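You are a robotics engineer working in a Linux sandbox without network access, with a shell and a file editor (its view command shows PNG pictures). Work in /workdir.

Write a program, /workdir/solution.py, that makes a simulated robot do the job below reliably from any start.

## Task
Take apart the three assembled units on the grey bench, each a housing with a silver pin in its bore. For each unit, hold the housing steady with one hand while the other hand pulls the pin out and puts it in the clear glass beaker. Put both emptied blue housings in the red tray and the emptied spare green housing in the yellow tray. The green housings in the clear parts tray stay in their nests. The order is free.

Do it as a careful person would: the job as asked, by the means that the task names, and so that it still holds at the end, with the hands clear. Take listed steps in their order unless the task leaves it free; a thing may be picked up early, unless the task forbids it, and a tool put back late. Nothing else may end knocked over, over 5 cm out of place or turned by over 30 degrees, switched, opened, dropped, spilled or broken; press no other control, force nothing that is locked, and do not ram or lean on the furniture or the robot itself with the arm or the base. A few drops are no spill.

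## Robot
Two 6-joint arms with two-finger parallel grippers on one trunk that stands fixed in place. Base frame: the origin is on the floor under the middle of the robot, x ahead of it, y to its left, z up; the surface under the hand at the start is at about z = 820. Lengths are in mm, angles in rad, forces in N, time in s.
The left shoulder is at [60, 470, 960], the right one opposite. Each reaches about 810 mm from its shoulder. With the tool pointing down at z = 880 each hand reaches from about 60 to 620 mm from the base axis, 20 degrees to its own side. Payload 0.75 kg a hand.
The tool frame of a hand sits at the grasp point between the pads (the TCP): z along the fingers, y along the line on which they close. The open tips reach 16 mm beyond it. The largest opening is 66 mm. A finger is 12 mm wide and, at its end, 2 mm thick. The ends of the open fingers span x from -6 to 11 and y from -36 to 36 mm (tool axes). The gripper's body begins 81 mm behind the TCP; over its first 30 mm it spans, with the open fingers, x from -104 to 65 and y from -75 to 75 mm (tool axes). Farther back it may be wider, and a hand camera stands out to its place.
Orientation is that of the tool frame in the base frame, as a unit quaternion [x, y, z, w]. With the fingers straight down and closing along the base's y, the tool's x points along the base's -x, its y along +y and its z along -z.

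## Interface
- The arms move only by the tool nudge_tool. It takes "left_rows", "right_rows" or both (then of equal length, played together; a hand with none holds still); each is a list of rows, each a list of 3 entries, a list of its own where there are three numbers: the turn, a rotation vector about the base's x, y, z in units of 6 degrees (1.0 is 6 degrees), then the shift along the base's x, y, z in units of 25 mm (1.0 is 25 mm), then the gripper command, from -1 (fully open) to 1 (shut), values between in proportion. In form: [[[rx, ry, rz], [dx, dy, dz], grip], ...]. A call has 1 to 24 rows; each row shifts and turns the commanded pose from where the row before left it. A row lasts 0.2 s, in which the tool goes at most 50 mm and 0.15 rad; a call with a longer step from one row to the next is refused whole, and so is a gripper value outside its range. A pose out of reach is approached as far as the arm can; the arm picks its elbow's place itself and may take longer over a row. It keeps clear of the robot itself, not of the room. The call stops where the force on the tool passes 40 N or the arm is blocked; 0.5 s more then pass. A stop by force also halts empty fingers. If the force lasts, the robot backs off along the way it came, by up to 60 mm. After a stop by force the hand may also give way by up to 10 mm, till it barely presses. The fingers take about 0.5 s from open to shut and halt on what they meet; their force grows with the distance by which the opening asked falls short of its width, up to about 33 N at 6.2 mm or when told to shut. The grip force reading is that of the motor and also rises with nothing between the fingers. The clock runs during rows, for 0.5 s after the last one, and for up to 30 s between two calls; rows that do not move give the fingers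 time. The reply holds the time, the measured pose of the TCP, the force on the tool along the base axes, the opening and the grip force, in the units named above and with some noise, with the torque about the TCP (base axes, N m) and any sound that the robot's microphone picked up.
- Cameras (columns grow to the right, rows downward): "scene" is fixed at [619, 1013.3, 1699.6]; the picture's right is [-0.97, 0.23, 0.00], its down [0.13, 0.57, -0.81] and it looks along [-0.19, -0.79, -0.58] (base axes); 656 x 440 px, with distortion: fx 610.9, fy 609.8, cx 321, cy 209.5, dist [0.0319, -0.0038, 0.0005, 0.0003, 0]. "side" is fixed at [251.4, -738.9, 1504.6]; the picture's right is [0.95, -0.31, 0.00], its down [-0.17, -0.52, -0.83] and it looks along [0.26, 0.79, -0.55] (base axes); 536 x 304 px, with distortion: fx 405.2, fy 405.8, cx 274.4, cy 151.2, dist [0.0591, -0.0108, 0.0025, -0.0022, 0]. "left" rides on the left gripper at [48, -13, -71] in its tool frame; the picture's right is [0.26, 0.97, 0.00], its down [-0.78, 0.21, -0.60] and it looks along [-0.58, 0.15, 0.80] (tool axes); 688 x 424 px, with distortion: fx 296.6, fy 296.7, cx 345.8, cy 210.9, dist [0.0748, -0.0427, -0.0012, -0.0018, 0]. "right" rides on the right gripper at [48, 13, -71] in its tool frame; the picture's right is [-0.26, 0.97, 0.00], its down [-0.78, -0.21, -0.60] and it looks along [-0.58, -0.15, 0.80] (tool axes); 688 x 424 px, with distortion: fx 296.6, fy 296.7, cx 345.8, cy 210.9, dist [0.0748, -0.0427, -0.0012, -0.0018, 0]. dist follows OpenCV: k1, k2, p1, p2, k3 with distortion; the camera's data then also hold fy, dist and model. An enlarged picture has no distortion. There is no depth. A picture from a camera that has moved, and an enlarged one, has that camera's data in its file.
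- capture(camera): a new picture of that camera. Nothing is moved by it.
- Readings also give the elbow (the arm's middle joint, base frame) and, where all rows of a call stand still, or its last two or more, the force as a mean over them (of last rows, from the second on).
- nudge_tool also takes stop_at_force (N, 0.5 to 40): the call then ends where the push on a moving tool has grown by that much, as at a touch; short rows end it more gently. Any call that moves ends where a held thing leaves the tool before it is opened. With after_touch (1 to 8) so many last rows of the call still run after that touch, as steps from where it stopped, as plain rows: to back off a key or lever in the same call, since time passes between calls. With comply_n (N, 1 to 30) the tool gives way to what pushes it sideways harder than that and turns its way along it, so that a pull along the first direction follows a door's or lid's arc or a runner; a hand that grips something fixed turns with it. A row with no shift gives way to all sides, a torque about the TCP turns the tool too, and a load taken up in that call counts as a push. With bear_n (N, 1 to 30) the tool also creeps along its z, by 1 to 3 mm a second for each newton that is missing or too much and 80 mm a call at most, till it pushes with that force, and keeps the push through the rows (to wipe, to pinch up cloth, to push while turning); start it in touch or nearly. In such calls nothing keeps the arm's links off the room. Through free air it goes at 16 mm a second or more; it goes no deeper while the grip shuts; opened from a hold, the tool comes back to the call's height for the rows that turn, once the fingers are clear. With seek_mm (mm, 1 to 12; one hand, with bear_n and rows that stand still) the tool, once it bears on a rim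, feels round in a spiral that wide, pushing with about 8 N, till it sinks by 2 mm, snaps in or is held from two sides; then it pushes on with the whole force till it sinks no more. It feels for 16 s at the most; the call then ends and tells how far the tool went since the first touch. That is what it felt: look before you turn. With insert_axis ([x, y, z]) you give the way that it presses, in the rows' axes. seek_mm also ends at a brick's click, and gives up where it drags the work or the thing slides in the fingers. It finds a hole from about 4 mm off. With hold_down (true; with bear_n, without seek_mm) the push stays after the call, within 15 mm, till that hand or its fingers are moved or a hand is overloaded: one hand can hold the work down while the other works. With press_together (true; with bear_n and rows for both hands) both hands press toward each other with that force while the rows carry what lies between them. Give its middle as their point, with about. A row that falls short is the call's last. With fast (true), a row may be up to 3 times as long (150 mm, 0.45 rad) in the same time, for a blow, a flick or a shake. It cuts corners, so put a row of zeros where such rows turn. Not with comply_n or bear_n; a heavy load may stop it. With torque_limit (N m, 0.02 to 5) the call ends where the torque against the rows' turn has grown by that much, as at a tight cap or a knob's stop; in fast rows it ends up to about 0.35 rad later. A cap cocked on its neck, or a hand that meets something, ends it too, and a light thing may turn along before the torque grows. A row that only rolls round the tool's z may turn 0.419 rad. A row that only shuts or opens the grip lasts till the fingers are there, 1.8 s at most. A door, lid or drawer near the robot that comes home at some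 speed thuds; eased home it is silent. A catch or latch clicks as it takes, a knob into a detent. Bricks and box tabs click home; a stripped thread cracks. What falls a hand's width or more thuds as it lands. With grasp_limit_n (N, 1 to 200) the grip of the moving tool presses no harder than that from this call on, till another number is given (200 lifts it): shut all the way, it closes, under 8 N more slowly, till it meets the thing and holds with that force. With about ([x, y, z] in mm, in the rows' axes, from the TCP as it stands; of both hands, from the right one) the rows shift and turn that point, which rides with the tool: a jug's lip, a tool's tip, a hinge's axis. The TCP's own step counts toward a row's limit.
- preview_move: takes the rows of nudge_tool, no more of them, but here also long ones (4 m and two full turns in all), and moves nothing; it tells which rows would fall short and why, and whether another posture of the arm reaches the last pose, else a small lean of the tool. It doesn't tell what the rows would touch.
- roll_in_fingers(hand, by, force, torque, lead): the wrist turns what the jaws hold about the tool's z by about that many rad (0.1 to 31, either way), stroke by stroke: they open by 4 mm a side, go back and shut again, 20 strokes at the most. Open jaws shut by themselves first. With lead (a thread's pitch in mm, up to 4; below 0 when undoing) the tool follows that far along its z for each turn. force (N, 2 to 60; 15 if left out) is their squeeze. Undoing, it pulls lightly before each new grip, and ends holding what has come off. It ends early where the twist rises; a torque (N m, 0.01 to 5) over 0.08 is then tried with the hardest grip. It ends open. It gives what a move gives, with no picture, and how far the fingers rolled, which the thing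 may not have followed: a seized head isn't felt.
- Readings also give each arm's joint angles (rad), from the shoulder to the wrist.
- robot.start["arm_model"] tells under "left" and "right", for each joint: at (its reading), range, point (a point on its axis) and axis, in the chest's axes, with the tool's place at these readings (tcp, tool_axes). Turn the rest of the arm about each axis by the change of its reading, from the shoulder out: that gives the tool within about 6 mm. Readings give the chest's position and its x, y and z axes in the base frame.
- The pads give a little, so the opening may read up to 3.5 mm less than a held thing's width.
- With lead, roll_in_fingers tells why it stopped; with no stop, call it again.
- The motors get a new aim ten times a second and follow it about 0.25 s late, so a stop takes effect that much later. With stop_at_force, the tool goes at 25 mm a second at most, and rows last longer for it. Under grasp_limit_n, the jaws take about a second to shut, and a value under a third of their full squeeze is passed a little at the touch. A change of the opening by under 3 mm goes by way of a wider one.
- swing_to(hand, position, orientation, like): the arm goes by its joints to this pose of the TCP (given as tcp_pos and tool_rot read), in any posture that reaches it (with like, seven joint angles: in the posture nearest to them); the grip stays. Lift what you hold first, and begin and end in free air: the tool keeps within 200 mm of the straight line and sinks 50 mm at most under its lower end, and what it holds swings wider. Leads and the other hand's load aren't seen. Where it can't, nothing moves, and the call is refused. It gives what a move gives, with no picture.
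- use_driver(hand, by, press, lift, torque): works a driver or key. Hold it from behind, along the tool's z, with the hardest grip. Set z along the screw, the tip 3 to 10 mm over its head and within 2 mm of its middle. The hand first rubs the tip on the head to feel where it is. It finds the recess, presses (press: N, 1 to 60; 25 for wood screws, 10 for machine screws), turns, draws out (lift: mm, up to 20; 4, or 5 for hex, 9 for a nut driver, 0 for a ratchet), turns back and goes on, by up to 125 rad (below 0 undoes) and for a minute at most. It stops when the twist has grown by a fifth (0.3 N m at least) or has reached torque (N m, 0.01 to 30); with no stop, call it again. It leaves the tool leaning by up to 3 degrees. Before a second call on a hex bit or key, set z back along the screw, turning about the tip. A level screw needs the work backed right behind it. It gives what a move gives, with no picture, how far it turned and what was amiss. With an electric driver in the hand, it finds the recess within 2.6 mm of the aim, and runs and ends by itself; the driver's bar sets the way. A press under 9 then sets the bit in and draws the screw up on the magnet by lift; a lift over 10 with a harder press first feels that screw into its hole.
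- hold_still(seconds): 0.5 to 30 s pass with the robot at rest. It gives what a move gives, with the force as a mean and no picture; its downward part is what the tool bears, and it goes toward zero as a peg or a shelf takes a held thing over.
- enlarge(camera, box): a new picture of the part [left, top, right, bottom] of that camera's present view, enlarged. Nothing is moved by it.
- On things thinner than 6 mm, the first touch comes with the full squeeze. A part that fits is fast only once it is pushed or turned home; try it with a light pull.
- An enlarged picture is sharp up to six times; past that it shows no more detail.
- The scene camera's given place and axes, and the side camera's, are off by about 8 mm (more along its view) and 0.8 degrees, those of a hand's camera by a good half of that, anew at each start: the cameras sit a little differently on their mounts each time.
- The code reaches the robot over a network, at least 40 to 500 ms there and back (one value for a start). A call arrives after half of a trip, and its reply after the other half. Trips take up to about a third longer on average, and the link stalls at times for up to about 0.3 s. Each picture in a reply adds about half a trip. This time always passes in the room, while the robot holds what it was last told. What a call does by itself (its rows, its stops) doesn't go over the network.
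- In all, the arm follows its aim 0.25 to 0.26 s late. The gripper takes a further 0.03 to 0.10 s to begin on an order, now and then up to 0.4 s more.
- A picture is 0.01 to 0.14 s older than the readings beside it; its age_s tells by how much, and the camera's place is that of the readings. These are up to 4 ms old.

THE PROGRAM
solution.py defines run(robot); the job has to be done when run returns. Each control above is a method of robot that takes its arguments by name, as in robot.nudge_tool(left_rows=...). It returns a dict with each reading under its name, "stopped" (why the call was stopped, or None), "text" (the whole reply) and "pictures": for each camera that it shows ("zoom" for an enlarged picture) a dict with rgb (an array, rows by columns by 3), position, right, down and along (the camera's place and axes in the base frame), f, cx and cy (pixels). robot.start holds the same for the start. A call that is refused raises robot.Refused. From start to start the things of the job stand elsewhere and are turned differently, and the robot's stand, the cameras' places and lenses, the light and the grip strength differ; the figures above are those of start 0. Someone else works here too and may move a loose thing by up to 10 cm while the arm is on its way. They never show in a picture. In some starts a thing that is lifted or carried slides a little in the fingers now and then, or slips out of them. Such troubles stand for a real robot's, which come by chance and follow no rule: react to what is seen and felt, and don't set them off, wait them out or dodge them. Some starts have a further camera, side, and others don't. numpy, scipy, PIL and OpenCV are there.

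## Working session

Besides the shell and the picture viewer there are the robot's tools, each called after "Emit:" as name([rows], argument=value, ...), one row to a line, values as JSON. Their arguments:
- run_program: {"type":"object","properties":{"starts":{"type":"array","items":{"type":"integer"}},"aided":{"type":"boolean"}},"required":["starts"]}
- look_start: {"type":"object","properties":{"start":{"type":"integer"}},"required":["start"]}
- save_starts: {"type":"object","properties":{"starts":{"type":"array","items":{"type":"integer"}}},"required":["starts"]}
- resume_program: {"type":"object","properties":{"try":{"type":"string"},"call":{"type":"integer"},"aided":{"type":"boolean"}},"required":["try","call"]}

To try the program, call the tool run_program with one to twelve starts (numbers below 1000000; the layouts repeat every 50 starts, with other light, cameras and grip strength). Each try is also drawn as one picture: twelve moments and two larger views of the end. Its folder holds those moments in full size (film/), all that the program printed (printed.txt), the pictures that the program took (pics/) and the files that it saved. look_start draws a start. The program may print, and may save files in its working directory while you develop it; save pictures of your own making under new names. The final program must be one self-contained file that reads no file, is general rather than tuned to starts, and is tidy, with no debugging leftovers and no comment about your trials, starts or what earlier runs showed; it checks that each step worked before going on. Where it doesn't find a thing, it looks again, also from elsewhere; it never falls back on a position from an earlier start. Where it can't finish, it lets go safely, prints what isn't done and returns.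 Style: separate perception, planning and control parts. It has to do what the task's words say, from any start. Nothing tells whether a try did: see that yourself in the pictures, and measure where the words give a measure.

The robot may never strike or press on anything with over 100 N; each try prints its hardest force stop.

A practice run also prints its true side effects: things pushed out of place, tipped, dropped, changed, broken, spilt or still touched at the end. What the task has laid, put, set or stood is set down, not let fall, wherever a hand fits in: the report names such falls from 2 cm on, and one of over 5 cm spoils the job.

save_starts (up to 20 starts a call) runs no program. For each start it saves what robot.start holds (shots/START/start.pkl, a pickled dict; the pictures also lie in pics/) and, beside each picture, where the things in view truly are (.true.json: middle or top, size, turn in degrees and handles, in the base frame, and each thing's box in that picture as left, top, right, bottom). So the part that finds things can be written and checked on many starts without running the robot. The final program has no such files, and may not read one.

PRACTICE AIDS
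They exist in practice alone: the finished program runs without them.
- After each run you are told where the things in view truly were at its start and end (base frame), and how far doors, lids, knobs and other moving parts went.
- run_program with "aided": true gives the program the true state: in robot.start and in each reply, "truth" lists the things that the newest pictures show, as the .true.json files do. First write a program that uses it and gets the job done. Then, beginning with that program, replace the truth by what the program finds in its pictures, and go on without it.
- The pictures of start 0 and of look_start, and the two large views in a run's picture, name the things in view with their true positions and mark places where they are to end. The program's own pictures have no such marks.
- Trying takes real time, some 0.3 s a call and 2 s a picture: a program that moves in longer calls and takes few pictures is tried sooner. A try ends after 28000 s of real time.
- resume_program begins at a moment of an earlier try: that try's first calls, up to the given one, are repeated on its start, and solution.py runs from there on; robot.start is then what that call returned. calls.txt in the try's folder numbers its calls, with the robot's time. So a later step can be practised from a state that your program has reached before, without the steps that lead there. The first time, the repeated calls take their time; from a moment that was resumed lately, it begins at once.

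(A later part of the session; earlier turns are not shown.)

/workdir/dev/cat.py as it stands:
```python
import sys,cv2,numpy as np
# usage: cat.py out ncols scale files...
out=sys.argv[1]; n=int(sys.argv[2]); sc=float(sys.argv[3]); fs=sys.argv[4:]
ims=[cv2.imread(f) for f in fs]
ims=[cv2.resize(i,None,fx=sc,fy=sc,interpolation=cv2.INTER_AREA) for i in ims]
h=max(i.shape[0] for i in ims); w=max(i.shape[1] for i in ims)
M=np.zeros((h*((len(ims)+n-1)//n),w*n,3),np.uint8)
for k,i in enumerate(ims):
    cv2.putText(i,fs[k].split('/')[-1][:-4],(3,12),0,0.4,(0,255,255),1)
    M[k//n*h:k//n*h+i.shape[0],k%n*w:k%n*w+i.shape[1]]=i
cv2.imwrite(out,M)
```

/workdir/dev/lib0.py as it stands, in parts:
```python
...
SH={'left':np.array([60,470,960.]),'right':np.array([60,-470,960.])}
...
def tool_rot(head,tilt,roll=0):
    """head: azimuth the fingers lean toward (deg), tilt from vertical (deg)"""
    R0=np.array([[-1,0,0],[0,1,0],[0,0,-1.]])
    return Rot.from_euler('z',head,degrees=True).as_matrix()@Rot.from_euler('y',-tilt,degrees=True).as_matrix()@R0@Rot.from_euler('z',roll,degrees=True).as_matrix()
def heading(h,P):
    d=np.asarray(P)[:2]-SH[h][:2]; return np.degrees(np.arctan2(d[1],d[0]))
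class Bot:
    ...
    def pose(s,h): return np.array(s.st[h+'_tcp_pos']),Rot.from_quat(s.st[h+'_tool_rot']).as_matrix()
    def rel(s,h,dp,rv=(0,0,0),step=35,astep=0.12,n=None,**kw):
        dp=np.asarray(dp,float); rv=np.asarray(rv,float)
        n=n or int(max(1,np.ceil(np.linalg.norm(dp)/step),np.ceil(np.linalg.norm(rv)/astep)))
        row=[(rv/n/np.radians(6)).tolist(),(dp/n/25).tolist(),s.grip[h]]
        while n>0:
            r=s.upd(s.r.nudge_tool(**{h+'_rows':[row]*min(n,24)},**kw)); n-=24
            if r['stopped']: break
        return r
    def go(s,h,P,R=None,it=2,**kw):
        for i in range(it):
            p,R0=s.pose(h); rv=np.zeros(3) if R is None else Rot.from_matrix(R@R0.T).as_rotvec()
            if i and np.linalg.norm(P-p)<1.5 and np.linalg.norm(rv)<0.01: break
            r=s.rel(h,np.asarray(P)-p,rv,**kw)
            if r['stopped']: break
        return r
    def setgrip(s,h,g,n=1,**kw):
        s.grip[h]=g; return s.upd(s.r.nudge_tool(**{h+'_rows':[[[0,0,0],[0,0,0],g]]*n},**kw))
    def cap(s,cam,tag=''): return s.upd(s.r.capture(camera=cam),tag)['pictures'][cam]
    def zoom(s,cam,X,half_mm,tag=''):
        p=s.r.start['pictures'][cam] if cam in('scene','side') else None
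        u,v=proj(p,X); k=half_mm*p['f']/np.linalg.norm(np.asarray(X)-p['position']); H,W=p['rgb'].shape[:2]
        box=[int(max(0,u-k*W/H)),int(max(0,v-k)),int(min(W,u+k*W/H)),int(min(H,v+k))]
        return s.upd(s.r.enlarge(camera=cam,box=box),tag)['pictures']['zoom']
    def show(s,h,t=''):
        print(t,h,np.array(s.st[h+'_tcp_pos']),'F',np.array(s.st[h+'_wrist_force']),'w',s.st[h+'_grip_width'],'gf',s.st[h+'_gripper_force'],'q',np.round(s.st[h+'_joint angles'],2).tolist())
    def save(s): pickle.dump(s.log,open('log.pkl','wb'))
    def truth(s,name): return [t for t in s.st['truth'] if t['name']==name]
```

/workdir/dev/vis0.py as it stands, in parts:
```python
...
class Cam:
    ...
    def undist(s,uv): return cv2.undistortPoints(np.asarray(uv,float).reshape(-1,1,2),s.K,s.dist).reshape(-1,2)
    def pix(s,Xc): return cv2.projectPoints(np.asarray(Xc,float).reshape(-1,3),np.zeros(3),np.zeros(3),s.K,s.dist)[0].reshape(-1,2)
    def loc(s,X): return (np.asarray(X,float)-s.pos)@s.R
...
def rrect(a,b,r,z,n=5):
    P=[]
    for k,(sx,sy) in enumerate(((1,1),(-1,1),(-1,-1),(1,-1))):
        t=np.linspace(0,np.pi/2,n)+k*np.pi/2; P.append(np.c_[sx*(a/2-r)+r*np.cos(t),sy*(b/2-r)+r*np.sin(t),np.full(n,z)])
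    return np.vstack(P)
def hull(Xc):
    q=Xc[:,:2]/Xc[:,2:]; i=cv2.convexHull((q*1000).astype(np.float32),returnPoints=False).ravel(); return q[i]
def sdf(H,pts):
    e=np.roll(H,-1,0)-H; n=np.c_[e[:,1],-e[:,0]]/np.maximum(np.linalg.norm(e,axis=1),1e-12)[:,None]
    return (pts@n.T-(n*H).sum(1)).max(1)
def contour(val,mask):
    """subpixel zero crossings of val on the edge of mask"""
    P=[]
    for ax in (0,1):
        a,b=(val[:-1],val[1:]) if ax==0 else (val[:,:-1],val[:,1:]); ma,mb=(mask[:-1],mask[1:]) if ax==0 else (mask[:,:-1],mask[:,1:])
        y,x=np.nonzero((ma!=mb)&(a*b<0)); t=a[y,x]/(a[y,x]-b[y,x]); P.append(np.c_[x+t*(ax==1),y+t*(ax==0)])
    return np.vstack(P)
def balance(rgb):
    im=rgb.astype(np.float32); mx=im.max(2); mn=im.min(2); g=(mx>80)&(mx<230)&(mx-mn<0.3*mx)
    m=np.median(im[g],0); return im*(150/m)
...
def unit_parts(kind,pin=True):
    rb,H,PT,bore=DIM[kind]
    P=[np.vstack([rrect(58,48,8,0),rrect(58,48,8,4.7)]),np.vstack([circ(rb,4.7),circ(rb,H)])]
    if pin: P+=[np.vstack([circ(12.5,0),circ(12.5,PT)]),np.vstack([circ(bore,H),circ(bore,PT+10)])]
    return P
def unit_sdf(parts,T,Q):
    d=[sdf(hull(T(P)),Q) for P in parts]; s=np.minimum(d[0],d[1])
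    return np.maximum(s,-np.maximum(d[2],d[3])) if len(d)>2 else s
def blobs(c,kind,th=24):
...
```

```bash
cd /workdir; cat > dev/srv0.py <<'E'
FING=np.array([-1.3,8.7,16.35,1.65,0.341,0.212,0.089,0.408])
def finger(sg,w,g=FING):
    x0,x1,zt,t,a,b,cc,d=g; S=35
    return np.array([[x,sg*(w/2+y),z] for z,xs,ys in ((zt,(x0,x1),(0,t)),(zt-S,(x0-a*S,x1+b*S),(cc*S,t+d*S))) for x in xs for y in ys])
def calib(e,h,p):
    c=Cam(p); Rt=Rot.from_quat(e[h+'_tool_rot']).as_matrix(); tcp=np.array(e[h+'_tcp_pos'])
    c.pos=(c.pos-tcp)@Rt; c.R=Rt.T@c.R
    im=balance(c.rgb); v=95-im.max(2); col=im.max(2)-im.min(2)
    m=ndi.binary_opening((v>0)&(col<25),iterations=2); lab,n=ndi.label(m); big=np.bincount(lab.ravel())>6000; big[0]=0
    m=ndi.binary_fill_holes(ndi.binary_dilation(big[lab],iterations=2)&(v>0)); E=contour(v,m); Q=[]
    for sg in (-1,1):
        tip=c.pix(c.loc([3.7,33*sg,16]))[0]; d=np.linalg.norm(E-tip,axis=1); Q.append(c.undist(E[d<95][::2]))
    def res(x):
        R=Rot.from_rotvec(np.radians(x[3:])).as_matrix()@c.R
        return np.concatenate([sdf(hull((finger(sg,66)-c.pos-x[:3])@R),q)*c.f for sg,q in zip((-1,1),Q)]+[x[:3]/2.5,x[3:]/0.3])
    x=np.zeros(6)
    for fs in (10,2,.5): x=least_squares(res,x,loss='cauchy',f_scale=fs).x
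    print('calib',h,x,np.median(abs(res(x))))
    return c.pos+x[:3],Rot.from_rotvec(np.radians(x[3:])).as_matrix()@c.R
def locate(b,h,kind,U,yaw=-90,pin=True):
    """returns unit foot in reading coordinates, dR"""
    c=Cam(b.cap(h,'loc')); p,R=b.pose(h); mp,mR=b.mount[h]; c.pos=p+R@mp; c.R=R@mR
    uv=c.pix(c.loc(U+[0,0,5]))[0]; bl=min(blobs(c,kind),key=lambda b:np.linalg.norm(b[0]-uv)); Q=c.undist(bl[1])
    Rz=Rot.from_euler('z',yaw,degrees=True).as_matrix(); parts=[P@Rz.T for P in unit_parts(kind,pin)]
    def res(x):
        dR=Rot.from_rotvec(np.radians(x[:3])).as_matrix()
        return np.concatenate([unit_sdf(parts,lambda P:c.loc(P@dR+U+x[3:]),Q)*c.f,x[:3]/3])
    x=np.zeros(6)
    for fs in (30,5,1.5,0.6): x=least_squares(res,x,loss='cauchy',f_scale=fs).x
    dR=Rot.from_rotvec(np.radians(x[:3])).as_matrix(); Ur=p+dR@(U+x[3:]-p)
    print('  loc',h,kind,'U',Ur,'rot',x[:3],'med',np.median(abs(res(x))).round(2),'tcp',p)
    return Ur,dR
def approach(b,h,kind,U,zg,head,tilt,backs=(90,40,0),pin=True,roll=0,yaw=-90,along=11):
    Rw=tool_rot(head,tilt,roll); dR=np.eye(3); U=np.array(U,float)
    for k,back in enumerate(backs):
        P=U+[0,0,zg]-Rw@[3.7,0,along]-Rw[:,2]*back
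        if back>0: P=P-Rw[:,0]*-0.15*back
        b.go(h,P,dR.T@Rw,it=3 if back<50 else 1,step=25); b.show(h)
        if back>0: U,dR=locate(b,h,kind,U,pin=pin,yaw=yaw)
    return U,dR
def tr(b,tag=''):
    b.cap('scene'); print(tag,[(t['name'][:7],t['centre'],t['yaw'],t['tilt']) for t in b.st['truth'] if 'pin' in t['name'] or 'housing' in t['name'] or 'beaker' in t['name']])
E
cat > dev/e2.py <<'E'
def run(robot):
    b=Bot(robot)
    try:
        b.mount={h:calib(robot.start,h,robot.start['pictures'][h]) for h in SH}
        b.go('right',np.array([230,-330,1050.]),it=1)
        U=np.array([360,110,820.]); h='left'
        approach(b,h,'green',U,48-12,heading(h,U),0)
        b.cap(h,'pre'); b.setgrip(h,1); b.show(h,'shut'); b.cap(h,'shut'); tr(b)
        for i in range(4):
            b.rel(h,[0,0,8]); b.show(h)
        tr(b,'lifted by pin'); b.cap(h,'lift'); b.zoom('scene',U+[0,0,50],70)
        b.rel(h,[0,0,-34],step=5); b.show(h); b.setgrip(h,-1); b.rel(h,[0,0,80]); tr(b)
        b.go('left',np.array([230,330,1050.]),it=1)
        U=np.array([360,-150,820.]); h='right'
        approach(b,h,'blue',U,14,heading(h,U),40)
        b.cap(h,'pre'); b.setgrip(h,1); b.show(h,'shut'); b.cap(h,'shut'); tr(b)
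        for i in range(4):
            b.rel(h,[0,0,8]); b.show(h)
        tr(b,'lifted by housing'); b.cap(h,'lift'); b.zoom('scene',U+[0,0,50],70)
    finally: b.save()
E
cat dev/lib0.py dev/vis0.py dev/srv0.py dev/e2.py > solution.py
```

```text
(no output)
```

Emit:
run_program(starts=[11], aided=true)

```text
start 11: the program ran to its end; ended at 48 s after 43 calls; force stops 0; side effects: blue housing is still touched; picture: runs/005_start11/film.png
truly, at the start (base frame, mm): bearing housing middle [360.0, -150.0, 831.0], turned -90.0 degrees; aluminium pin middle [360.0, -150.0, 848.0], turned -90.0 degrees; lab beaker middle [574.0, -46.0, 867.0], turned 83.0 degrees; bearing housing middle [360.0, -20.0, 831.0], turned -90.0 degrees; aluminium pin middle [360.0, -20.0, 848.0], turned -90.0 degrees; spare bearing housing middle [360.0, 110.0, 830.0], turned -90.0 degrees; short aluminium pin middle [360.0, 110.0, 844.0], turned -90.0 degrees; reject tray middle [550.0, -170.0, 837.0], turned -90.0 degrees; hold tray middle [557.0, 148.0, 837.0], turned -39.0 degrees; laptop power plug middle [540.0, -347.0, 865.0], turned 90.0 degrees; camera data plug middle [540.0, -433.0, 877.0], turned 90.0 degrees; inspect button middle [555.0, 312.0, 880.0], slid to -0.0 (shut 0.0, open 4.0)
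truly, at the end (base frame, mm): bearing housing middle [358.0, -152.0, 842.0], turned -82.0 degrees; aluminium pin middle [357.0, -152.0, 849.0], turned -92.0 degrees; lab beaker middle [574.0, -46.0, 867.0], turned 83.0 degrees; bearing housing middle [360.0, -20.0, 831.0], turned -90.0 degrees; aluminium pin middle [360.0, -20.0, 848.0], turned -90.0 degrees; spare bearing housing middle [354.0, 109.0, 830.0], turned -91.0 degrees; short aluminium pin middle [353.0, 109.0, 844.0], turned -106.0 degrees; reject tray middle [550.0, -170.0, 837.0], turned -90.0 degrees; hold tray middle [557.0, 148.0, 837.0], turned -39.0 degrees; laptop power plug middle [540.0, -347.0, 865.0], turned 90.0 degrees; camera data plug middle [540.0, -433.0, 877.0], turned 90.0 degrees; inspect button middle [555.0, 312.0, 880.0], slid to -0.0 (shut 0.0, open 4.0); recipe dial middle [555.0, 367.0, 880.0], turned to -45.0 degrees (shut -45.0, open 45.0); beacon switch middle [555.0, 422.0, 880.0], turned to 90.0 degrees (shut 0.0, open 90.0); camera switch middle [555.0, 475.0, 880.0], turned to 90.0 degrees (shut 0.0, open 90.0); bearing housing middle [772.0, 19.0, 897.0], turned -90.0 degrees
truly, parts that move: inspect button slides from 0 (shut) to 4 (open) mm: -0 at the start, -0 to -0 on the way, -0 at the end; recipe dial turns from -45 (shut) to 45 (open) degrees: -45 at the start, -45 to -45 on the way, -45 at the end; beacon switch turns from 0 (shut) to 90 (open) degrees: 90 at the start, 90 to 90 on the way, 90 at the end; camera switch turns from 0 (shut) to 90 (open) degrees: 90 at the start, 90 to 90 on the way, 90 at the end
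), ('short a', [353.0, 109.0, 844.0], -106.0, 0), ('bearing', [772.0, 99.0, 897.0], -90.0, 0), ('bearing', [772.0, 19.0, 897.0], -90.0, 0)]
 left [370.6  87.9 879.2] F [ 5.8 -6.   4.5] w 0.2 gf 22.3 q [0.91, 0.64, 0.0, 1.22, -0.04, 1.39, -0.05]
 [('bearing', [360.0, -150.0, 831.0], -90.0, 0), ('alumini', [360.0, -150.0, 848.0], -90.0, 0), ('lab bea', [574.0, -46.0, 867.0], 83.0, 0), ('bearing', [360.0, -20.0, 831.0], -90.0, 0), ('alumini', [360.0, -20.0, 848.0], -90.0, 0), ('spare b', [354.0, 109.0, 830.0], -91.0, 0), ('short a', [353.0, 109.0, 844.0], -106.0, 0), ('bearing', [772.0, 99.0, 897.0], -90.0, 0), ('bearing', [772.0, 19.0, 897.0], -90.0, 0)]
 right [ 307.5 -201.7  909.3] F [2.2 1.3 7.4] w 65.8 gf 0.1 q [0.82, -0.14, 0.0, 2.46, 0.17, 0.12, -0.18]
  loc right blue U [ 364.55 -157.16  818.8 ] rot [-1.08 -1.09  0.12] med 0.21 tcp [ 307.5 -201.7  909.3]
 right [ 340.3 -183.3  866.8] F [ 3.6  4.  -1.3] w 65.8 gf 0.0 q [0.77, 0.09, 0.0, 2.38, 2.05, 0.06, -2.06]
  loc right blue U [ 365.66 -155.95  818.8 ] rot [-1.24 -0.76  0.75] med 0.16 tcp [ 340.3 -183.3  866.8]
 right [ 363.3 -158.3  843.8] F [-6.7 -8.2  5.8] w 65.8 gf 0.0 q [0.78, 0.24, 0.0, 2.27, 2.71, 0.08, -2.71]
shut right [ 364.2 -155.4  845.3] F [-5.1 -6.1  3.1] w 35.2 gf 29.7 q [0.79, 0.24, 0.0, 2.27, 2.76, 0.09, -2.76]
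 [('bearing', [359.0, -148.0, 832.0], -82.0, 0), ('alumini', [360.0, -148.0, 848.0], -91.0, 0), ('lab bea', [574.0, -46.0, 867.0], 83.0, 0), ('bearing', [360.0, -20.0, 831.0], -90.0, 0), ('alumini', [360.0, -20.0, 848.0], -90.0, 0), ('spare b', [354.0, 109.0, 830.0], -91.0, 0), ('short a', [353.0, 109.0, 844.0], -106.0, 0), ('bearing', [772.0, 19.0, 897.0], -90.0, 0)]
 right [ 362.5 -155.9  844.8] F [ 2.  -2.4 -5. ] w 35.1 gf 28.9 q [0.79, 0.24, 0.0, 2.27, 2.62, 0.07, -2.62]
 right [ 360.8 -158.2  846.3] F [ 5.  -0.4 -6.6] w 35.1 gf 28.9 q [0.79, 0.22, 0.0, 2.27, 2.45, 0.05, -2.44]
 right [ 360.3 -158.7  849. ] F [ 3.  -1.9 -4.6] w 35.1 gf 29.1 q [0.79, 0.22, 0.0, 2.27, 2.24, 0.04, -2.22]
 right [ 361.3 -158.9  853.6] F [ 5.3 -0.1 -5.4] w 35.1 gf 28.5 q [0.79, 0.2, 0.0, 2.26, 2.14, 0.04, -2.14]
lifted by housing [('bearing', [357.0, -152.0, 842.0], -82.0, 1), ('alumini', [357.0, -152.0, 849.0], -92.0, 0), ('lab bea', [574.0, -46.0, 867.0], 83.0, 0), ('bearing', [360.0, -20.0, 831.0], -90.0, 0), ('alumini', [360.0, -20.0, 848.0], -90.0, 0), ('spare b', [354.0, 109.0, 830.0], -91.0, 0), ('short a', [353.0, 109.0, 844.0], -106.0, 0), ('bearing', [772.0, 19.0, 897.0], -90.0, 0)]
```

```bash
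cd /workdir; R=runs/005_start11; cut -c1-220 $R/printed.txt | head -22; ls $R/pics | grep png | tr '\n' ' '; python3 dev/cat.py dev/m.png 3 0.7 $(ls $R/pics/*png | grep -v "000_\|scene")
```

```text
calib left [-5.26  1.54  2.4   0.1  -0.01 -0.42] 0.09814167423573322
calib right [-0.7  -2.31  1.    0.72  0.08  0.57] 0.08670305784542003
 left [351.1 118.1 964.9] F [ 0.8 -3.   7. ] w 66.1 gf 0.1 q [0.87, 0.36, 0.0, 1.4, 0.02, 1.38, -0.01]
  loc left green U [393.65  86.22 836.21] rot [-11.04 -14.18   4.38] med 0.98 tcp [351.1 118.1 964.9]
 left [392.7  87.9 922.9] F [-16.8  17.   -1.8] w 66.1 gf 0.1 q [0.84, 0.88, 0.0, 0.67, 0.04, 1.91, -0.11]
  loc left green U [366.88  93.59 817.83] rot [-8.25 -3.8   5.04] med 0.49 tcp [392.7  87.9 922.9]
 left [369.2  90.1 864.5] F [ 14.3 -16.3  -2.6] w 66.1 gf 0.1 q [0.91, 0.68, 0.0, 1.21, -0.04, 1.4, -0.05]
shut left [369.2  90.2 865. ] F [ 14.  -18.4  -2.2] w 0.2 gf 21.7 q [0.91, 0.68, 0.0, 1.22, -0.04, 1.4, -0.05]
 [('bearing', [360.0, -150.0, 831.0], -90.0, 0), ('alumini', [360.0, -150.0, 848.0], -90.0, 0), ('lab bea', [574.0, -46.0, 867.0], 83.0, 0), ('bearing', [360.0, -20.0, 831.0], -90.0, 0), ('alumini', [360.0, -20.0, 848.0]
 left [367.8  91.7 868.7] F [ 1.4 -0.8 -8. ] w 0.2 gf 22.1 q [0.91, 0.67, 0.0, 1.22, -0.04, 1.41, -0.05]
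 left [368.4  91.3 876.2] F [-0.5  2.5 -9. ] w 0.2 gf 22.0 q [0.91, 0.66, 0.0, 1.2, -0.04, 1.43, -0.05]
 left [368.3  91.3 884.1] F [-2.3  1.7 -9.5] w 0.2 gf 22.4 q [0.91, 0.65, 0.0, 1.19, -0.04, 1.45, -0.05]
 left [368.5  91.2 892.4] F [-1.7  2.  -8.8] w 0.2 gf 22.1 q [0.91, 0.65, 0.0, 1.18, -0.04, 1.48, -0.05]
lifted by pin [('bearing', [360.0, -150.0, 831.0], -90.0, 0), ('alumini', [360.0, -150.0, 848.0], -90.0, 0), ('lab bea', [574.0, -46.0, 867.0], 83.0, 0), ('bearing', [360.0, -20.0, 831.0], -90.0, 0), ('alumini', [360.0, 
 left [370.6  87.9 879.2] F [ 5.8 -6.   4.5] w 0.2 gf 22.3 q [0.91, 0.64, 0.0, 1.22, -0.04, 1.39, -0.05]
 [('bearing', [360.0, -150.0, 831.0], -90.0, 0), ('alumini', [360.0, -150.0, 848.0], -90.0, 0), ('lab bea', [574.0, -46.0, 867.0], 83.0, 0), ('bearing', [360.0, -20.0, 831.0], -90.0, 0), ('alumini', [360.0, -20.0, 848.0]
 right [ 307.5 -201.7  909.3] F [2.2 1.3 7.4] w 65.8 gf 0.1 q [0.82, -0.14, 0.0, 2.46, 0.17, 0.12, -0.18]
  loc right blue U [ 364.55 -157.16  818.8 ] rot [-1.08 -1.09  0.12] med 0.21 tcp [ 307.5 -201.7  909.3]
 right [ 340.3 -183.3  866.8] F [ 3.6  4.  -1.3] w 65.8 gf 0.0 q [0.77, 0.09, 0.0, 2.38, 2.05, 0.06, -2.06]
  loc right blue U [ 365.66 -155.95  818.8 ] rot [-1.24 -0.76  0.75] med 0.16 tcp [ 340.3 -183.3  866.8]
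 right [ 363.3 -158.3  843.8] F [-6.7 -8.2  5.8] w 65.8 gf 0.0 q [0.78, 0.24, 0.0, 2.27, 2.71, 0.08, -2.71]
shut right [ 364.2 -155.4  845.3] F [-5.1 -6.1  3.1] w 35.2 gf 29.7 q [0.79, 0.24, 0.0, 2.27, 2.76, 0.09, -2.76]
000_left.png 000_right.png 000_scene.png 000_side.png 003_left.png 007_left.png 010_left.png 013_left.png 014_scene.png 019_scene.png 020_left.png 021_zoom.png 026_scene.png 030_right.png 035_right.png 038_right.png 041_right.png 042_scene.png 047_scene.png 048_right.png 049_zoom.png 
```

View /workdir/dev/m.png

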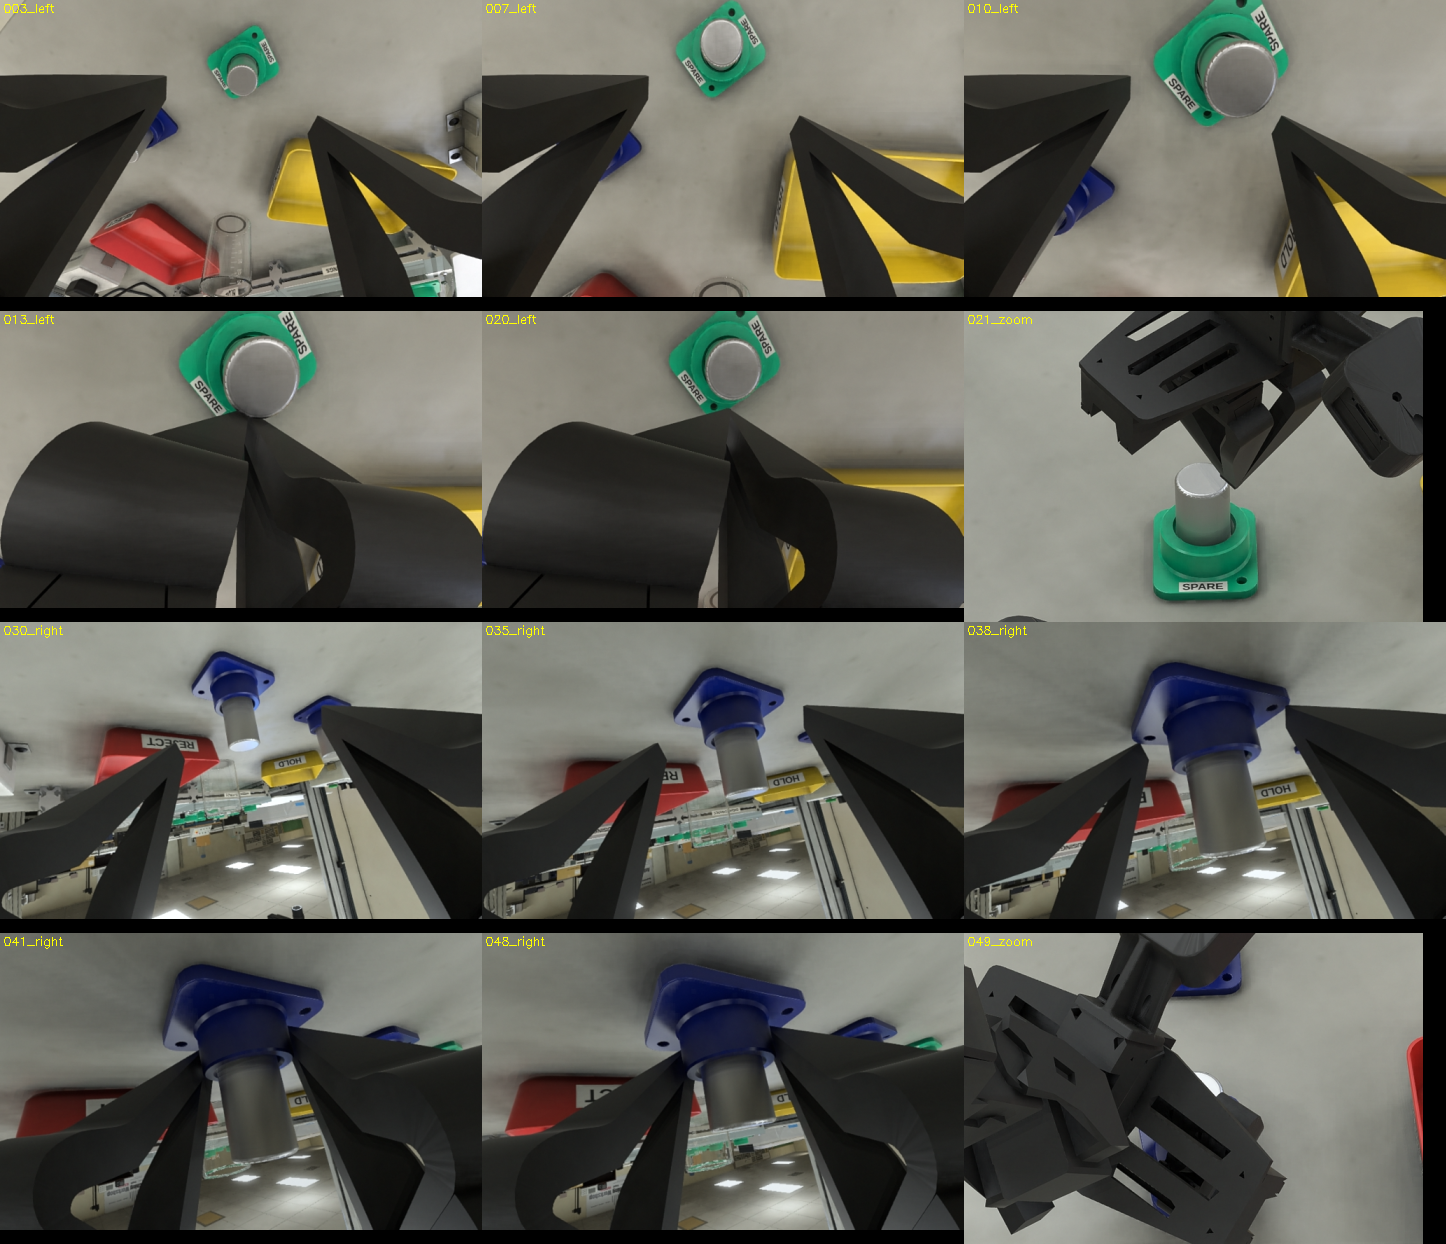

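```bash
cd /workdir; cat > dev/e3.py <<'E'
def run(robot):
    b=Bot(robot); rng=np.random.default_rng(1)
    try:
        us=[t['centre'] for t in b.st['truth'] if t['name']=='aluminium pin']; M=np.array(max(us,key=lambda c:c[1]))
        for cam in ('scene','side'):
            for n in ('reject tray','hold tray'): b.zoom(cam,b.truth(n)[0]['centre'],110,n)
            b.zoom(cam,b.truth('lab beaker')[0]['centre'],75,'beaker')
        for h,o,sg in (('left','right',1),('right','left',-1)):
            b.go(o,np.array([230,-330*sg,1050.]),tool_rot(40*sg,0),it=1)
            for k in range(16):
                tilt=rng.uniform(0,35); P=np.array([M[0]+rng.uniform(-80,60),sg*rng.uniform(-30,160),rng.uniform(950,1020)])
                P[0]-=tilt*1.5
                hd=heading(h,P)+sg*rng.uniform(-25,45)
                b.go(h,P,tool_rot(hd,tilt),it=1); b.cap(h,f'{h} t{tilt:.0f} h{hd:.0f}')
                if k%4==0:
                    d=rng.normal(size=3); d*=12/np.linalg.norm(d)
                    b.rel(h,d); b.cap(h,'  +'); b.rel(h,-d); b.cap(h,'  -')
    finally: b.save()
E
cat dev/lib0.py dev/e3.py > solution.py
```

```text
(no output)
```

Emit:
run_program(starts=[1], aided=true)

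```text
start 1: the program ran to its end; ended at 102 s after 104 calls; force stops 0; side effects: none; picture: runs/006_start1/film.png
truly, at the start (base frame, mm): bearing housing middle [360.0, -100.0, 831.0], turned -90.0 degrees; aluminium pin middle [360.0, -100.0, 848.0], turned -90.0 degrees; lab beaker middle [587.0, 35.0, 867.0], turned 171.0 degrees; bearing housing middle [360.0, 30.0, 831.0], turned -90.0 degrees; aluminium pin middle [360.0, 30.0, 848.0], turned -90.0 degrees; spare bearing housing middle [360.0, 160.0, 830.0], turned -90.0 degrees; short aluminium pin middle [360.0, 160.0, 844.0], turned -90.0 degrees; reject tray middle [601.0, -146.0, 837.0], turned -7.0 degrees; hold tray middle [611.0, 200.0, 837.0], turned -169.0 degrees; laptop power plug middle [540.0, -297.0, 865.0], turned 90.0 degrees; inspect button middle [555.0, 362.0, 880.0], slid to -0.0 (shut 0.0, open 4.0); camera data plug middle [540.0, -383.0, 877.0], turned 90.0 degrees
truly, at the end (base frame, mm): bearing housing middle [360.0, -100.0, 831.0], turned -90.0 degrees; aluminium pin middle [360.0, -100.0, 848.0], turned -90.0 degrees; lab beaker middle [587.0, 35.0, 867.0], turned 171.0 degrees; bearing housing middle [360.0, 30.0, 831.0], turned -90.0 degrees; aluminium pin middle [360.0, 30.0, 848.0], turned -90.0 degrees; spare bearing housing middle [360.0, 160.0, 830.0], turned -90.0 degrees; short aluminium pin middle [360.0, 160.0, 844.0], turned -90.0 degrees; reject tray middle [601.0, -146.0, 837.0], turned -7.0 degrees; hold tray middle [611.0, 200.0, 837.0], turned -169.0 degrees; inspect button middle [555.0, 362.0, 880.0], slid to -0.0 (shut 0.0, open 4.0); recipe dial middle [555.0, 417.0, 880.0], turned to -45.0 degrees (shut -45.0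, open 45.0); beacon switch middle [555.0, 472.0, 880.0], turned to 90.0 degrees (shut 0.0, open 90.0); laptop power plug middle [540.0, -297.0, 865.0], turned 90.0 degrees; camera switch middle [555.0, 525.0, 880.0], turned to 90.0 degrees (shut 0.0, open 90.0)
truly, parts that move: inspect button slides from 0 (shut) to 4 (open) mm: -0 at the start, -0 to -0 on the way, -0 at the end; recipe dial turns from -45 (shut) to 45 (open) degrees: -45 at the start, -45 to -45 on the way, -45 at the end; beacon switch turns from 0 (shut) to 90 (open) degrees: 90 at the start, 90 to 90 on the way, 90 at the end; camera switch turns from 0 (shut) to 90 (open) degrees: 90 at the start, 90 to 90 on the way, 90 at the end
```

```bash
cd /workdir; cat >> dev/vis0.py <<'E'
def gn(fun,x0,sig,scales=(8,3,1,0.5),noise=1.0,iters=5,mean=None):
    x=np.array(x0,float); sig=np.asarray(sig,float); mean=x.copy() if mean is None else mean
    for sc in scales:
        for it in range(iters):
            r=fun(x); J=np.array([(fun(x+1e-3*e)-r)/1e-3 for e in np.eye(len(x))]).T
            w=1/(1+(r/sc)**2)/max(noise,sc*noise)**2; A=J.T@(J*w[:,None])+np.diag(1/sig**2)
            d=-np.linalg.solve(A,J.T@(w*r)+(x-mean)/sig**2); x+=d
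            if abs(d).max()<0.02*sc: break
    return x,fun(x),np.linalg.inv(A)
def score(im,kind):
    r,g,b=im[...,0],im[...,1],im[...,2]
    if kind=='blue': return b-np.maximum(r,g)-20
    if kind=='green': return np.minimum(g-1.45*r-12,g-b+10)
    if kind=='red': return r-1.5*np.maximum(g,b)-5
    return np.minimum(r,g*1.1)-1.4*b-8
def blobs2(c,kind):
    im=balance(c.rgb); v=score(im,kind)
    lab,n=ndi.label(v>0); dark=(im.max(2)<85)&(im.max(2)-im.min(2)<14); dark=ndi.binary_dilation(ndi.binary_opening(dark,iterations=3),iterations=4)
    out=[]
    for k,sl in enumerate(ndi.find_objects(lab)):
        if (lab[sl]==k+1).sum()<80: continue
        m=ndi.binary_fill_holes(lab==k+1); e=contour(v,m)
        e=e[~dark[e[:,1].round().astype(int),e[:,0].round().astype(int)]]
        if len(e)>20: out.append((np.array(ndi.center_of_mass(m))[::-1],e,m.sum()))
    return out
def tray_pts(g): return np.vstack([rrect(125,190,g[0],35),rrect(125,190,g[0],35-g[3]),rrect(125-2*g[1],190-2*g[1],g[2],0)])
E
cat > dev/tray.py <<'E'
import sys; sys.path.insert(0,'dev')
from vis0 import *
L=pickle.load(open('runs/006_start1/log.pkl','rb')); k=0
for e in L[:6]:
    c=Cam(e['pictures']['zoom']); n=e['tag']
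    if n=='beaker': cv2.imwrite(f'dev/t{k}.png',c.rgb[...,::-1]); k+=1; continue
    t=[t for t in L[0]['truth']+L[3]['truth'] if t['name']==n][0]; kind='red' if 'rej' in n else 'yellow'
    Q=c.undist(max(blobs2(c,kind),key=lambda b:b[2])[1][::3]); U=np.array([*t['centre'][:2],820.])
    H=lambda x:hull(c.loc(tray_pts([*x[4:],1])@Rot.from_euler('z',t['yaw']+x[3],degrees=True).as_matrix().T+U+x[:3]))
    x,r,C=gn(lambda x:sdf(H(x),Q)*c.f,[0,0,0,0,14,4,12],[20,20,20,3,5,5,5],(30,8,2,1))
    print(n,x,np.median(abs(r)))
    im=c.rgb.copy(); h=H(x); cv2.polylines(im,[(c.pix(np.c_[h,np.ones(len(h))])*16).astype(np.int32)],True,(0,0,255),1,cv2.LINE_AA,4); cv2.imwrite(f'dev/t{k}.png',im[...,::-1]); k+=1
E
python3 dev/tray.py; python3 dev/cat.py dev/m.png 3 0.7 dev/t[0-5].png
```

```text
reject tray [-9.54 -6.11  3.27  0.04 12.21  5.5  18.2 ] 0.17806241661597988
hold tray [-9.46 -8.73 -0.03 -0.44 11.98  5.55 13.1 ] 0.06947377286928874
reject tray [-5.17 -3.66  5.26  0.73 12.13  5.73 13.7 ] 0.10394251616094512
hold tray [-8.53 -4.29  4.13  0.23 12.38  4.3  17.34] 0.09034619741906175
```

View /workdir/dev/m.png

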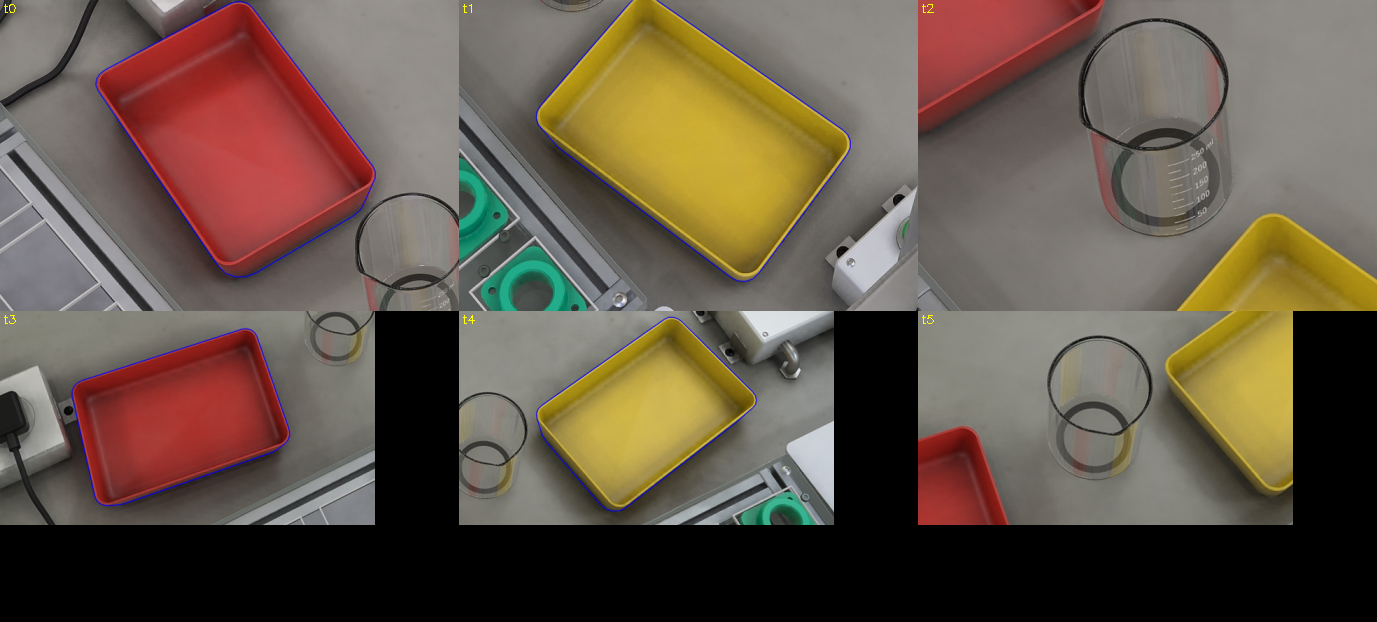

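```bash
cd /workdir; cat > dev/err2.py <<'E'
import sys; sys.path.insert(0,'dev')
from vis0 import *
exec(open('dev/srv0.py').read())
run=sys.argv[1]; st=int(run.split('start')[1])
L=pickle.load(open(run+'/log.pkl','rb')); S=pickle.load(open(f'shots/{st}/start.pkl','rb'))
mount={h:calib(S,h,S['pictures'][h]) for h in ('left','right')}
tr={}
for e in L:
    for t in e.get('truth',[]):
        if 'size' in t and t['centre'][2]<850: tr[t['name'],tuple(t['centre'])]=t
KIND={'bearing housing':'blue','spare bearing housing':'green','reject tray':'red','hold tray':'yellow'}
out=[]; last={h:np.zeros(6) for h in mount}
for e in L:
    for h in ('left','right'):
        if h not in e['pictures']: continue
        c=Cam(e['pictures'][h]); Rt=Rot.from_quat(e[h+'_tool_rot']).as_matrix(); tcp=np.array(e[h+'_tcp_pos'])
        c.pos=tcp+Rt@mount[h][0]; c.R=Rt@mount[h][1]; obs=[]; B={k:blobs2(c,k) for k in KIND.values()}
        for t in tr.values():
            if t['name'] not in KIND: continue
            kind=KIND[t['name']]; U=np.array([*t['centre'][:2],820.]); X=c.loc(U+[0,0,10]); tray='tray' in t['name']
            if X[2]<60 or not B[kind] or abs(X[0]/X[2])>1.3 or abs(X[1]/X[2])>0.8: continue
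            uv=c.pix(X)[0]; b=min(B[kind],key=lambda b:np.linalg.norm(b[0]-uv)-(b[2]**.5 if tray else 0))
            if np.linalg.norm(b[0]-uv)>c.f*(90 if tray else 45)/X[2]+12: continue
            Rz=Rot.from_euler('z',t['yaw'],degrees=True).as_matrix()
            obs.append(([P@Rz.T+U for P in ([tray_pts([12,5.5,14,1])] if tray else unit_parts(kind))],c.undist(b[1][::2]),kind))
        if len(obs)<3: print(e['tag'],'few'); continue
        def res(x):
            dR=Rot.from_rotvec(np.radians(x[:3])).as_matrix(); T=lambda P:(P-(tcp+x[3:]+dR@(c.pos-tcp)))@dR@c.R
            return np.concatenate([(unit_sdf(P,T,Q) if len(P)>1 else sdf(hull(T(P[0])),Q))*c.f for P,Q,k in obs])
        x,r,C=gn(res,np.zeros(6),[4,4,4,10,10,10],(20,6,2,1),noise=1.5)
        q=np.array(e[h+'_joint angles']); sd=np.sqrt(np.diag(C))
        print(f"{e['tag']:16s}",'rot',x[:3].round(1),'dTCP',x[3:].round(1),f'med {np.median(abs(r)):.2f}',''.join(o[2][0] for o in obs),'sd',sd[:3].max().round(1),sd[3:].max().round(1),'F',np.array(e[h+'_wrist_force']).round(0))
        out.append((h,q,tcp,Rt,x,C,np.median(abs(r)),np.array(e[h+'_wrist_force']),np.array(e[h+'_ft_torque'])))
pickle.dump(out,open(f'dev/err_{st}.pkl','wb'))
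E
python3 dev/err2.py runs/006_start1
```

```text
calib left [-1.92  6.56 -6.73  0.37 -0.06  0.84] 0.21487221379201482
calib right [-2.33 -0.84 -1.58 -0.28 -0.22 -0.17] 0.11163543432726836
left t18 h-59 few
  + few
  - few
left t19 h-63    rot [ 0.1 -1.6 -2.2] dTCP [-0.7 -7.2 -9.9] med 0.54 bbgry sd 0.1 0.5 F [  8. -13.   3.]
left t28 h-59    rot [ 0.3 -1.7 -2. ] dTCP [ -0.1 -10.1  -6.6] med 0.28 bbr sd 0.2 0.6 F [-5. 12. -2.]
left t7 h-46     rot [ 0.2 -0.3 -2.3] dTCP [ 2.1 -6.4 -9.1] med 0.53 bbgry sd 0.1 0.3 F [-9. 12. -5.]
left t34 h-56    rot [ 0.4 -1.8 -1.6] dTCP [ 2.  -9.7 -4.7] med 0.31 bbry sd 0.1 0.4 F [ 12. -14.   1.]
  +              rot [ 1.  -1.8 -1.9] dTCP [ 1.5 -9.8 -4.6] med 0.32 bbry sd 0.1 0.4 F [-0. -1. -9.]
  -              rot [ 0.8 -1.9 -1.7] dTCP [ 1.4 -9.4 -5. ] med 0.34 bbry sd 0.1 0.4 F [ 10. -10.   3.]
left t22 h-75    rot [-0.6 -1.2 -2.1] dTCP [  1.4  -7.7 -12.2] med 0.29 bbr sd 0.2 1.1 F [-12.  12.  -5.]
left t19 h-28    rot [ 0.3 -0.6 -2.4] dTCP [ 3.5 -7.4 -9.2] med 0.40 bbgry sd 0.1 0.3 F [-9. 22. -6.]
left t21 h-46    rot [ 0.2 -1.  -2.4] dTCP [ 2.  -6.6 -8.2] med 0.65 bbgry sd 0.1 0.3 F [  8. -13.   2.]
left t26 h-30    rot [ 1.1 -1.2 -2.1] dTCP [ 2.  -9.6 -5.9] med 0.40 bbgry sd 0.1 0.5 F [  7. -14.   1.]
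  +              rot [ 0.7 -1.  -2.5] dTCP [ 2.6 -8.2 -6.8] med 0.44 bbgry sd 0.1 0.5 F [  6. -13.   2.]
  -              rot [ 0.9 -0.9 -2.1] dTCP [ 2.8 -9.9 -5.1] med 0.40 bbgry sd 0.1 0.4 F [-5. 11. -6.]
left t3 h-37     rot [-0.1 -0.8 -2.1] dTCP [  1.8  -5.1 -11.3] med 0.36 bbgry sd 0.1 0.4 F [-14.  13.  -8.]
left t10 h-28    rot [-0.3 -0.9 -2.3] dTCP [  1.6  -5.8 -10.6] med 0.44 bbgry sd 0.1 0.4 F [  9. -17.   2.]
left t10 h-16    rot [ 0.2 -0.7 -2. ] dTCP [ 3.7 -6.1 -8.9] med 0.43 bbgry sd 0.1 0.4 F [-4.  7. -6.]
left t5 h-33     rot [ 0.4 -0.6 -2.3] dTCP [  2.4  -6.2 -10.5] med 0.48 bgry sd 0.1 0.4 F [ 4. -5.  5.]
  +              rot [ 0.  -0.7 -2.4] dTCP [  2.   -6.1 -10. ] med 0.57 bgry sd 0.1 0.4 F [  9. -10.   5.]
  -              rot [-0.1 -0.8 -2.3] dTCP [ 2.4 -6.3 -9.3] med 0.52 bgry sd 0.1 0.4 F [-8. 11. -6.]
left t29 h-22    rot [ 1.2 -1.8 -1.5] dTCP [  1.9 -12.4  -9. ] med 0.39 bry sd 0.1 0.7 F [ 2. -3.  6.]
left t7 h-70 few
left t13 h-54    rot [ 0.1 -0.9 -2.3] dTCP [ 0.6 -6.3 -9.6] med 0.43 bbgry sd 0.1 0.3 F [ 10. -15.   1.]
right t0 h39     rot [-1.8 -5.1  1.8] dTCP [-0.  10.  -2.8] med 0.35 bby sd 0.1 0.3 F [ -9. -15.  -4.]
  +              rot [-1.5 -4.9  2.2] dTCP [ 0.3  7.2 -3. ] med 0.42 bbry sd 0.1 0.3 F [10. 18.  2.]
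  -              rot [-1.4 -4.9  1.8] dTCP [ 0.2  8.4 -2.6] med 0.36 bby sd 0.1 0.4 F [-10. -17.  -4.]
right t15 h51    rot [-2.3 -4.7  1.9] dTCP [-0.4  9.5 -1.1] med 0.65 bry sd 0.1 0.5 F [12. 15.  4.]
right t19 h62    rot [-1.7 -4.1  2.7] dTCP [-0.1  7.4 -2. ] med 0.33 bbgry sd 0.1 0.6 F [ 8. 10.  2.]
right t3 h71     rot [-2.1 -4.7  2. ] dTCP [ 1.8  8.5 -1.6] med 0.46 bbgy sd 0.1 0.6 F [ -9. -13.  -5.]
right t13 h39    rot [-1.5 -4.8  2.3] dTCP [ 0.3  9.6 -0.2] med 0.42 bby sd 0.2 0.6 F [3. 4. 6.]
  +              rot [-2.1 -5.   2.4] dTCP [-1.  10.7  0.2] med 0.34 bbry sd 0.1 0.4 F [1. 4. 5.]
  -              rot [-1.7 -4.8  2.3] dTCP [-0.6 10.2  1.3] med 0.33 bby sd 0.2 0.6 F [ -6. -10.  -5.]
right t16 h68    rot [ 2.3 -2.7  2.1] dTCP [ 0.8 -2.8 -3.2] med 0.67 bgy sd 0.6 2.0 F [ -9. -16.  -4.]
right t11 h28    rot [-1.2 -4.8  1.6] dTCP [ 0.4  8.8 -0. ] med 0.52 bbgry sd 0.1 0.6 F [ 8. 17.  2.]
right t28 h30    rot [-1.6 -5.4  1.6] dTCP [-5.8 17.3  1.1] med 0.52 bgry sd 0.1 0.8 F [ 8. 15.  2.]
right t18 h79    rot [-1.8 -4.5  2.6] dTCP [-2.6  8.1 -2.5] med 0.31 bbgy sd 0.2 0.8 F [0. 0. 4.]
  +              rot [-1.5 -4.7  2.3] dTCP [-2.1  9.  -2.6] med 0.35 bbgy sd 0.2 0.7 F [ -5. -13.  -1.]
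  -              rot [-1.4 -4.6  2.4] dTCP [-2.   7.8 -2.3] med 0.29 bbgy sd 0.2 0.7 F [ 5. 13. -1.]
right t27 h59    rot [ 0.1 -4.5  2.1] dTCP [-0.9  8.4 -2.6] med 0.40 bgy sd 0.3 1.4 F [ -6. -14.  -6.]
right t10 h68    rot [-0.6 -4.8  0.4] dTCP [-1.1  7.7 -8.9] med 0.24 bgy sd 0.2 1.4 F [-14. -20.  -8.]
right t14 h12    rot [-1.  -4.9  2.5] dTCP [ 0.8 10.3  1.4] med 0.35 bbgry sd 0.1 0.4 F [ 9. 14.  2.]
right t22 h52    rot [-1.1 -4.   2.6] dTCP [-0.5  8.3  0.3] med 0.34 bry sd 0.2 0.7 F [ -9. -10.  -1.]
  +              rot [-1.8 -4.4  2.4] dTCP [-2.2  9.8  0.1] med 0.47 bgry sd 0.1 0.6 F [-10. -11.  -4.]
  -              rot [-1.4 -4.   2.4] dTCP [-1.6  8.2  0.1] med 0.33 bry sd 0.2 0.7 F [3. 5. 5.]
right t27 h57    rot [-1.4 -4.2  3. ] dTCP [-4.2  9.5  0.3] med 0.40 bbgry sd 0.1 0.4 F [ 8. 13.  1.]
right t18 h69    rot [-0.9 -4.9  2. ] dTCP [-0.6  8.8 -0.7] med 0.56 bbgry sd 0.1 0.9 F [ -6. -13.  -5.]
right t26 h86    rot [-1.9 -4.7  1.4] dTCP [-3.4  9.4 -2.8] med 0.32 bgy sd 0.3 1.4 F [ -8. -13.  -4.]
```

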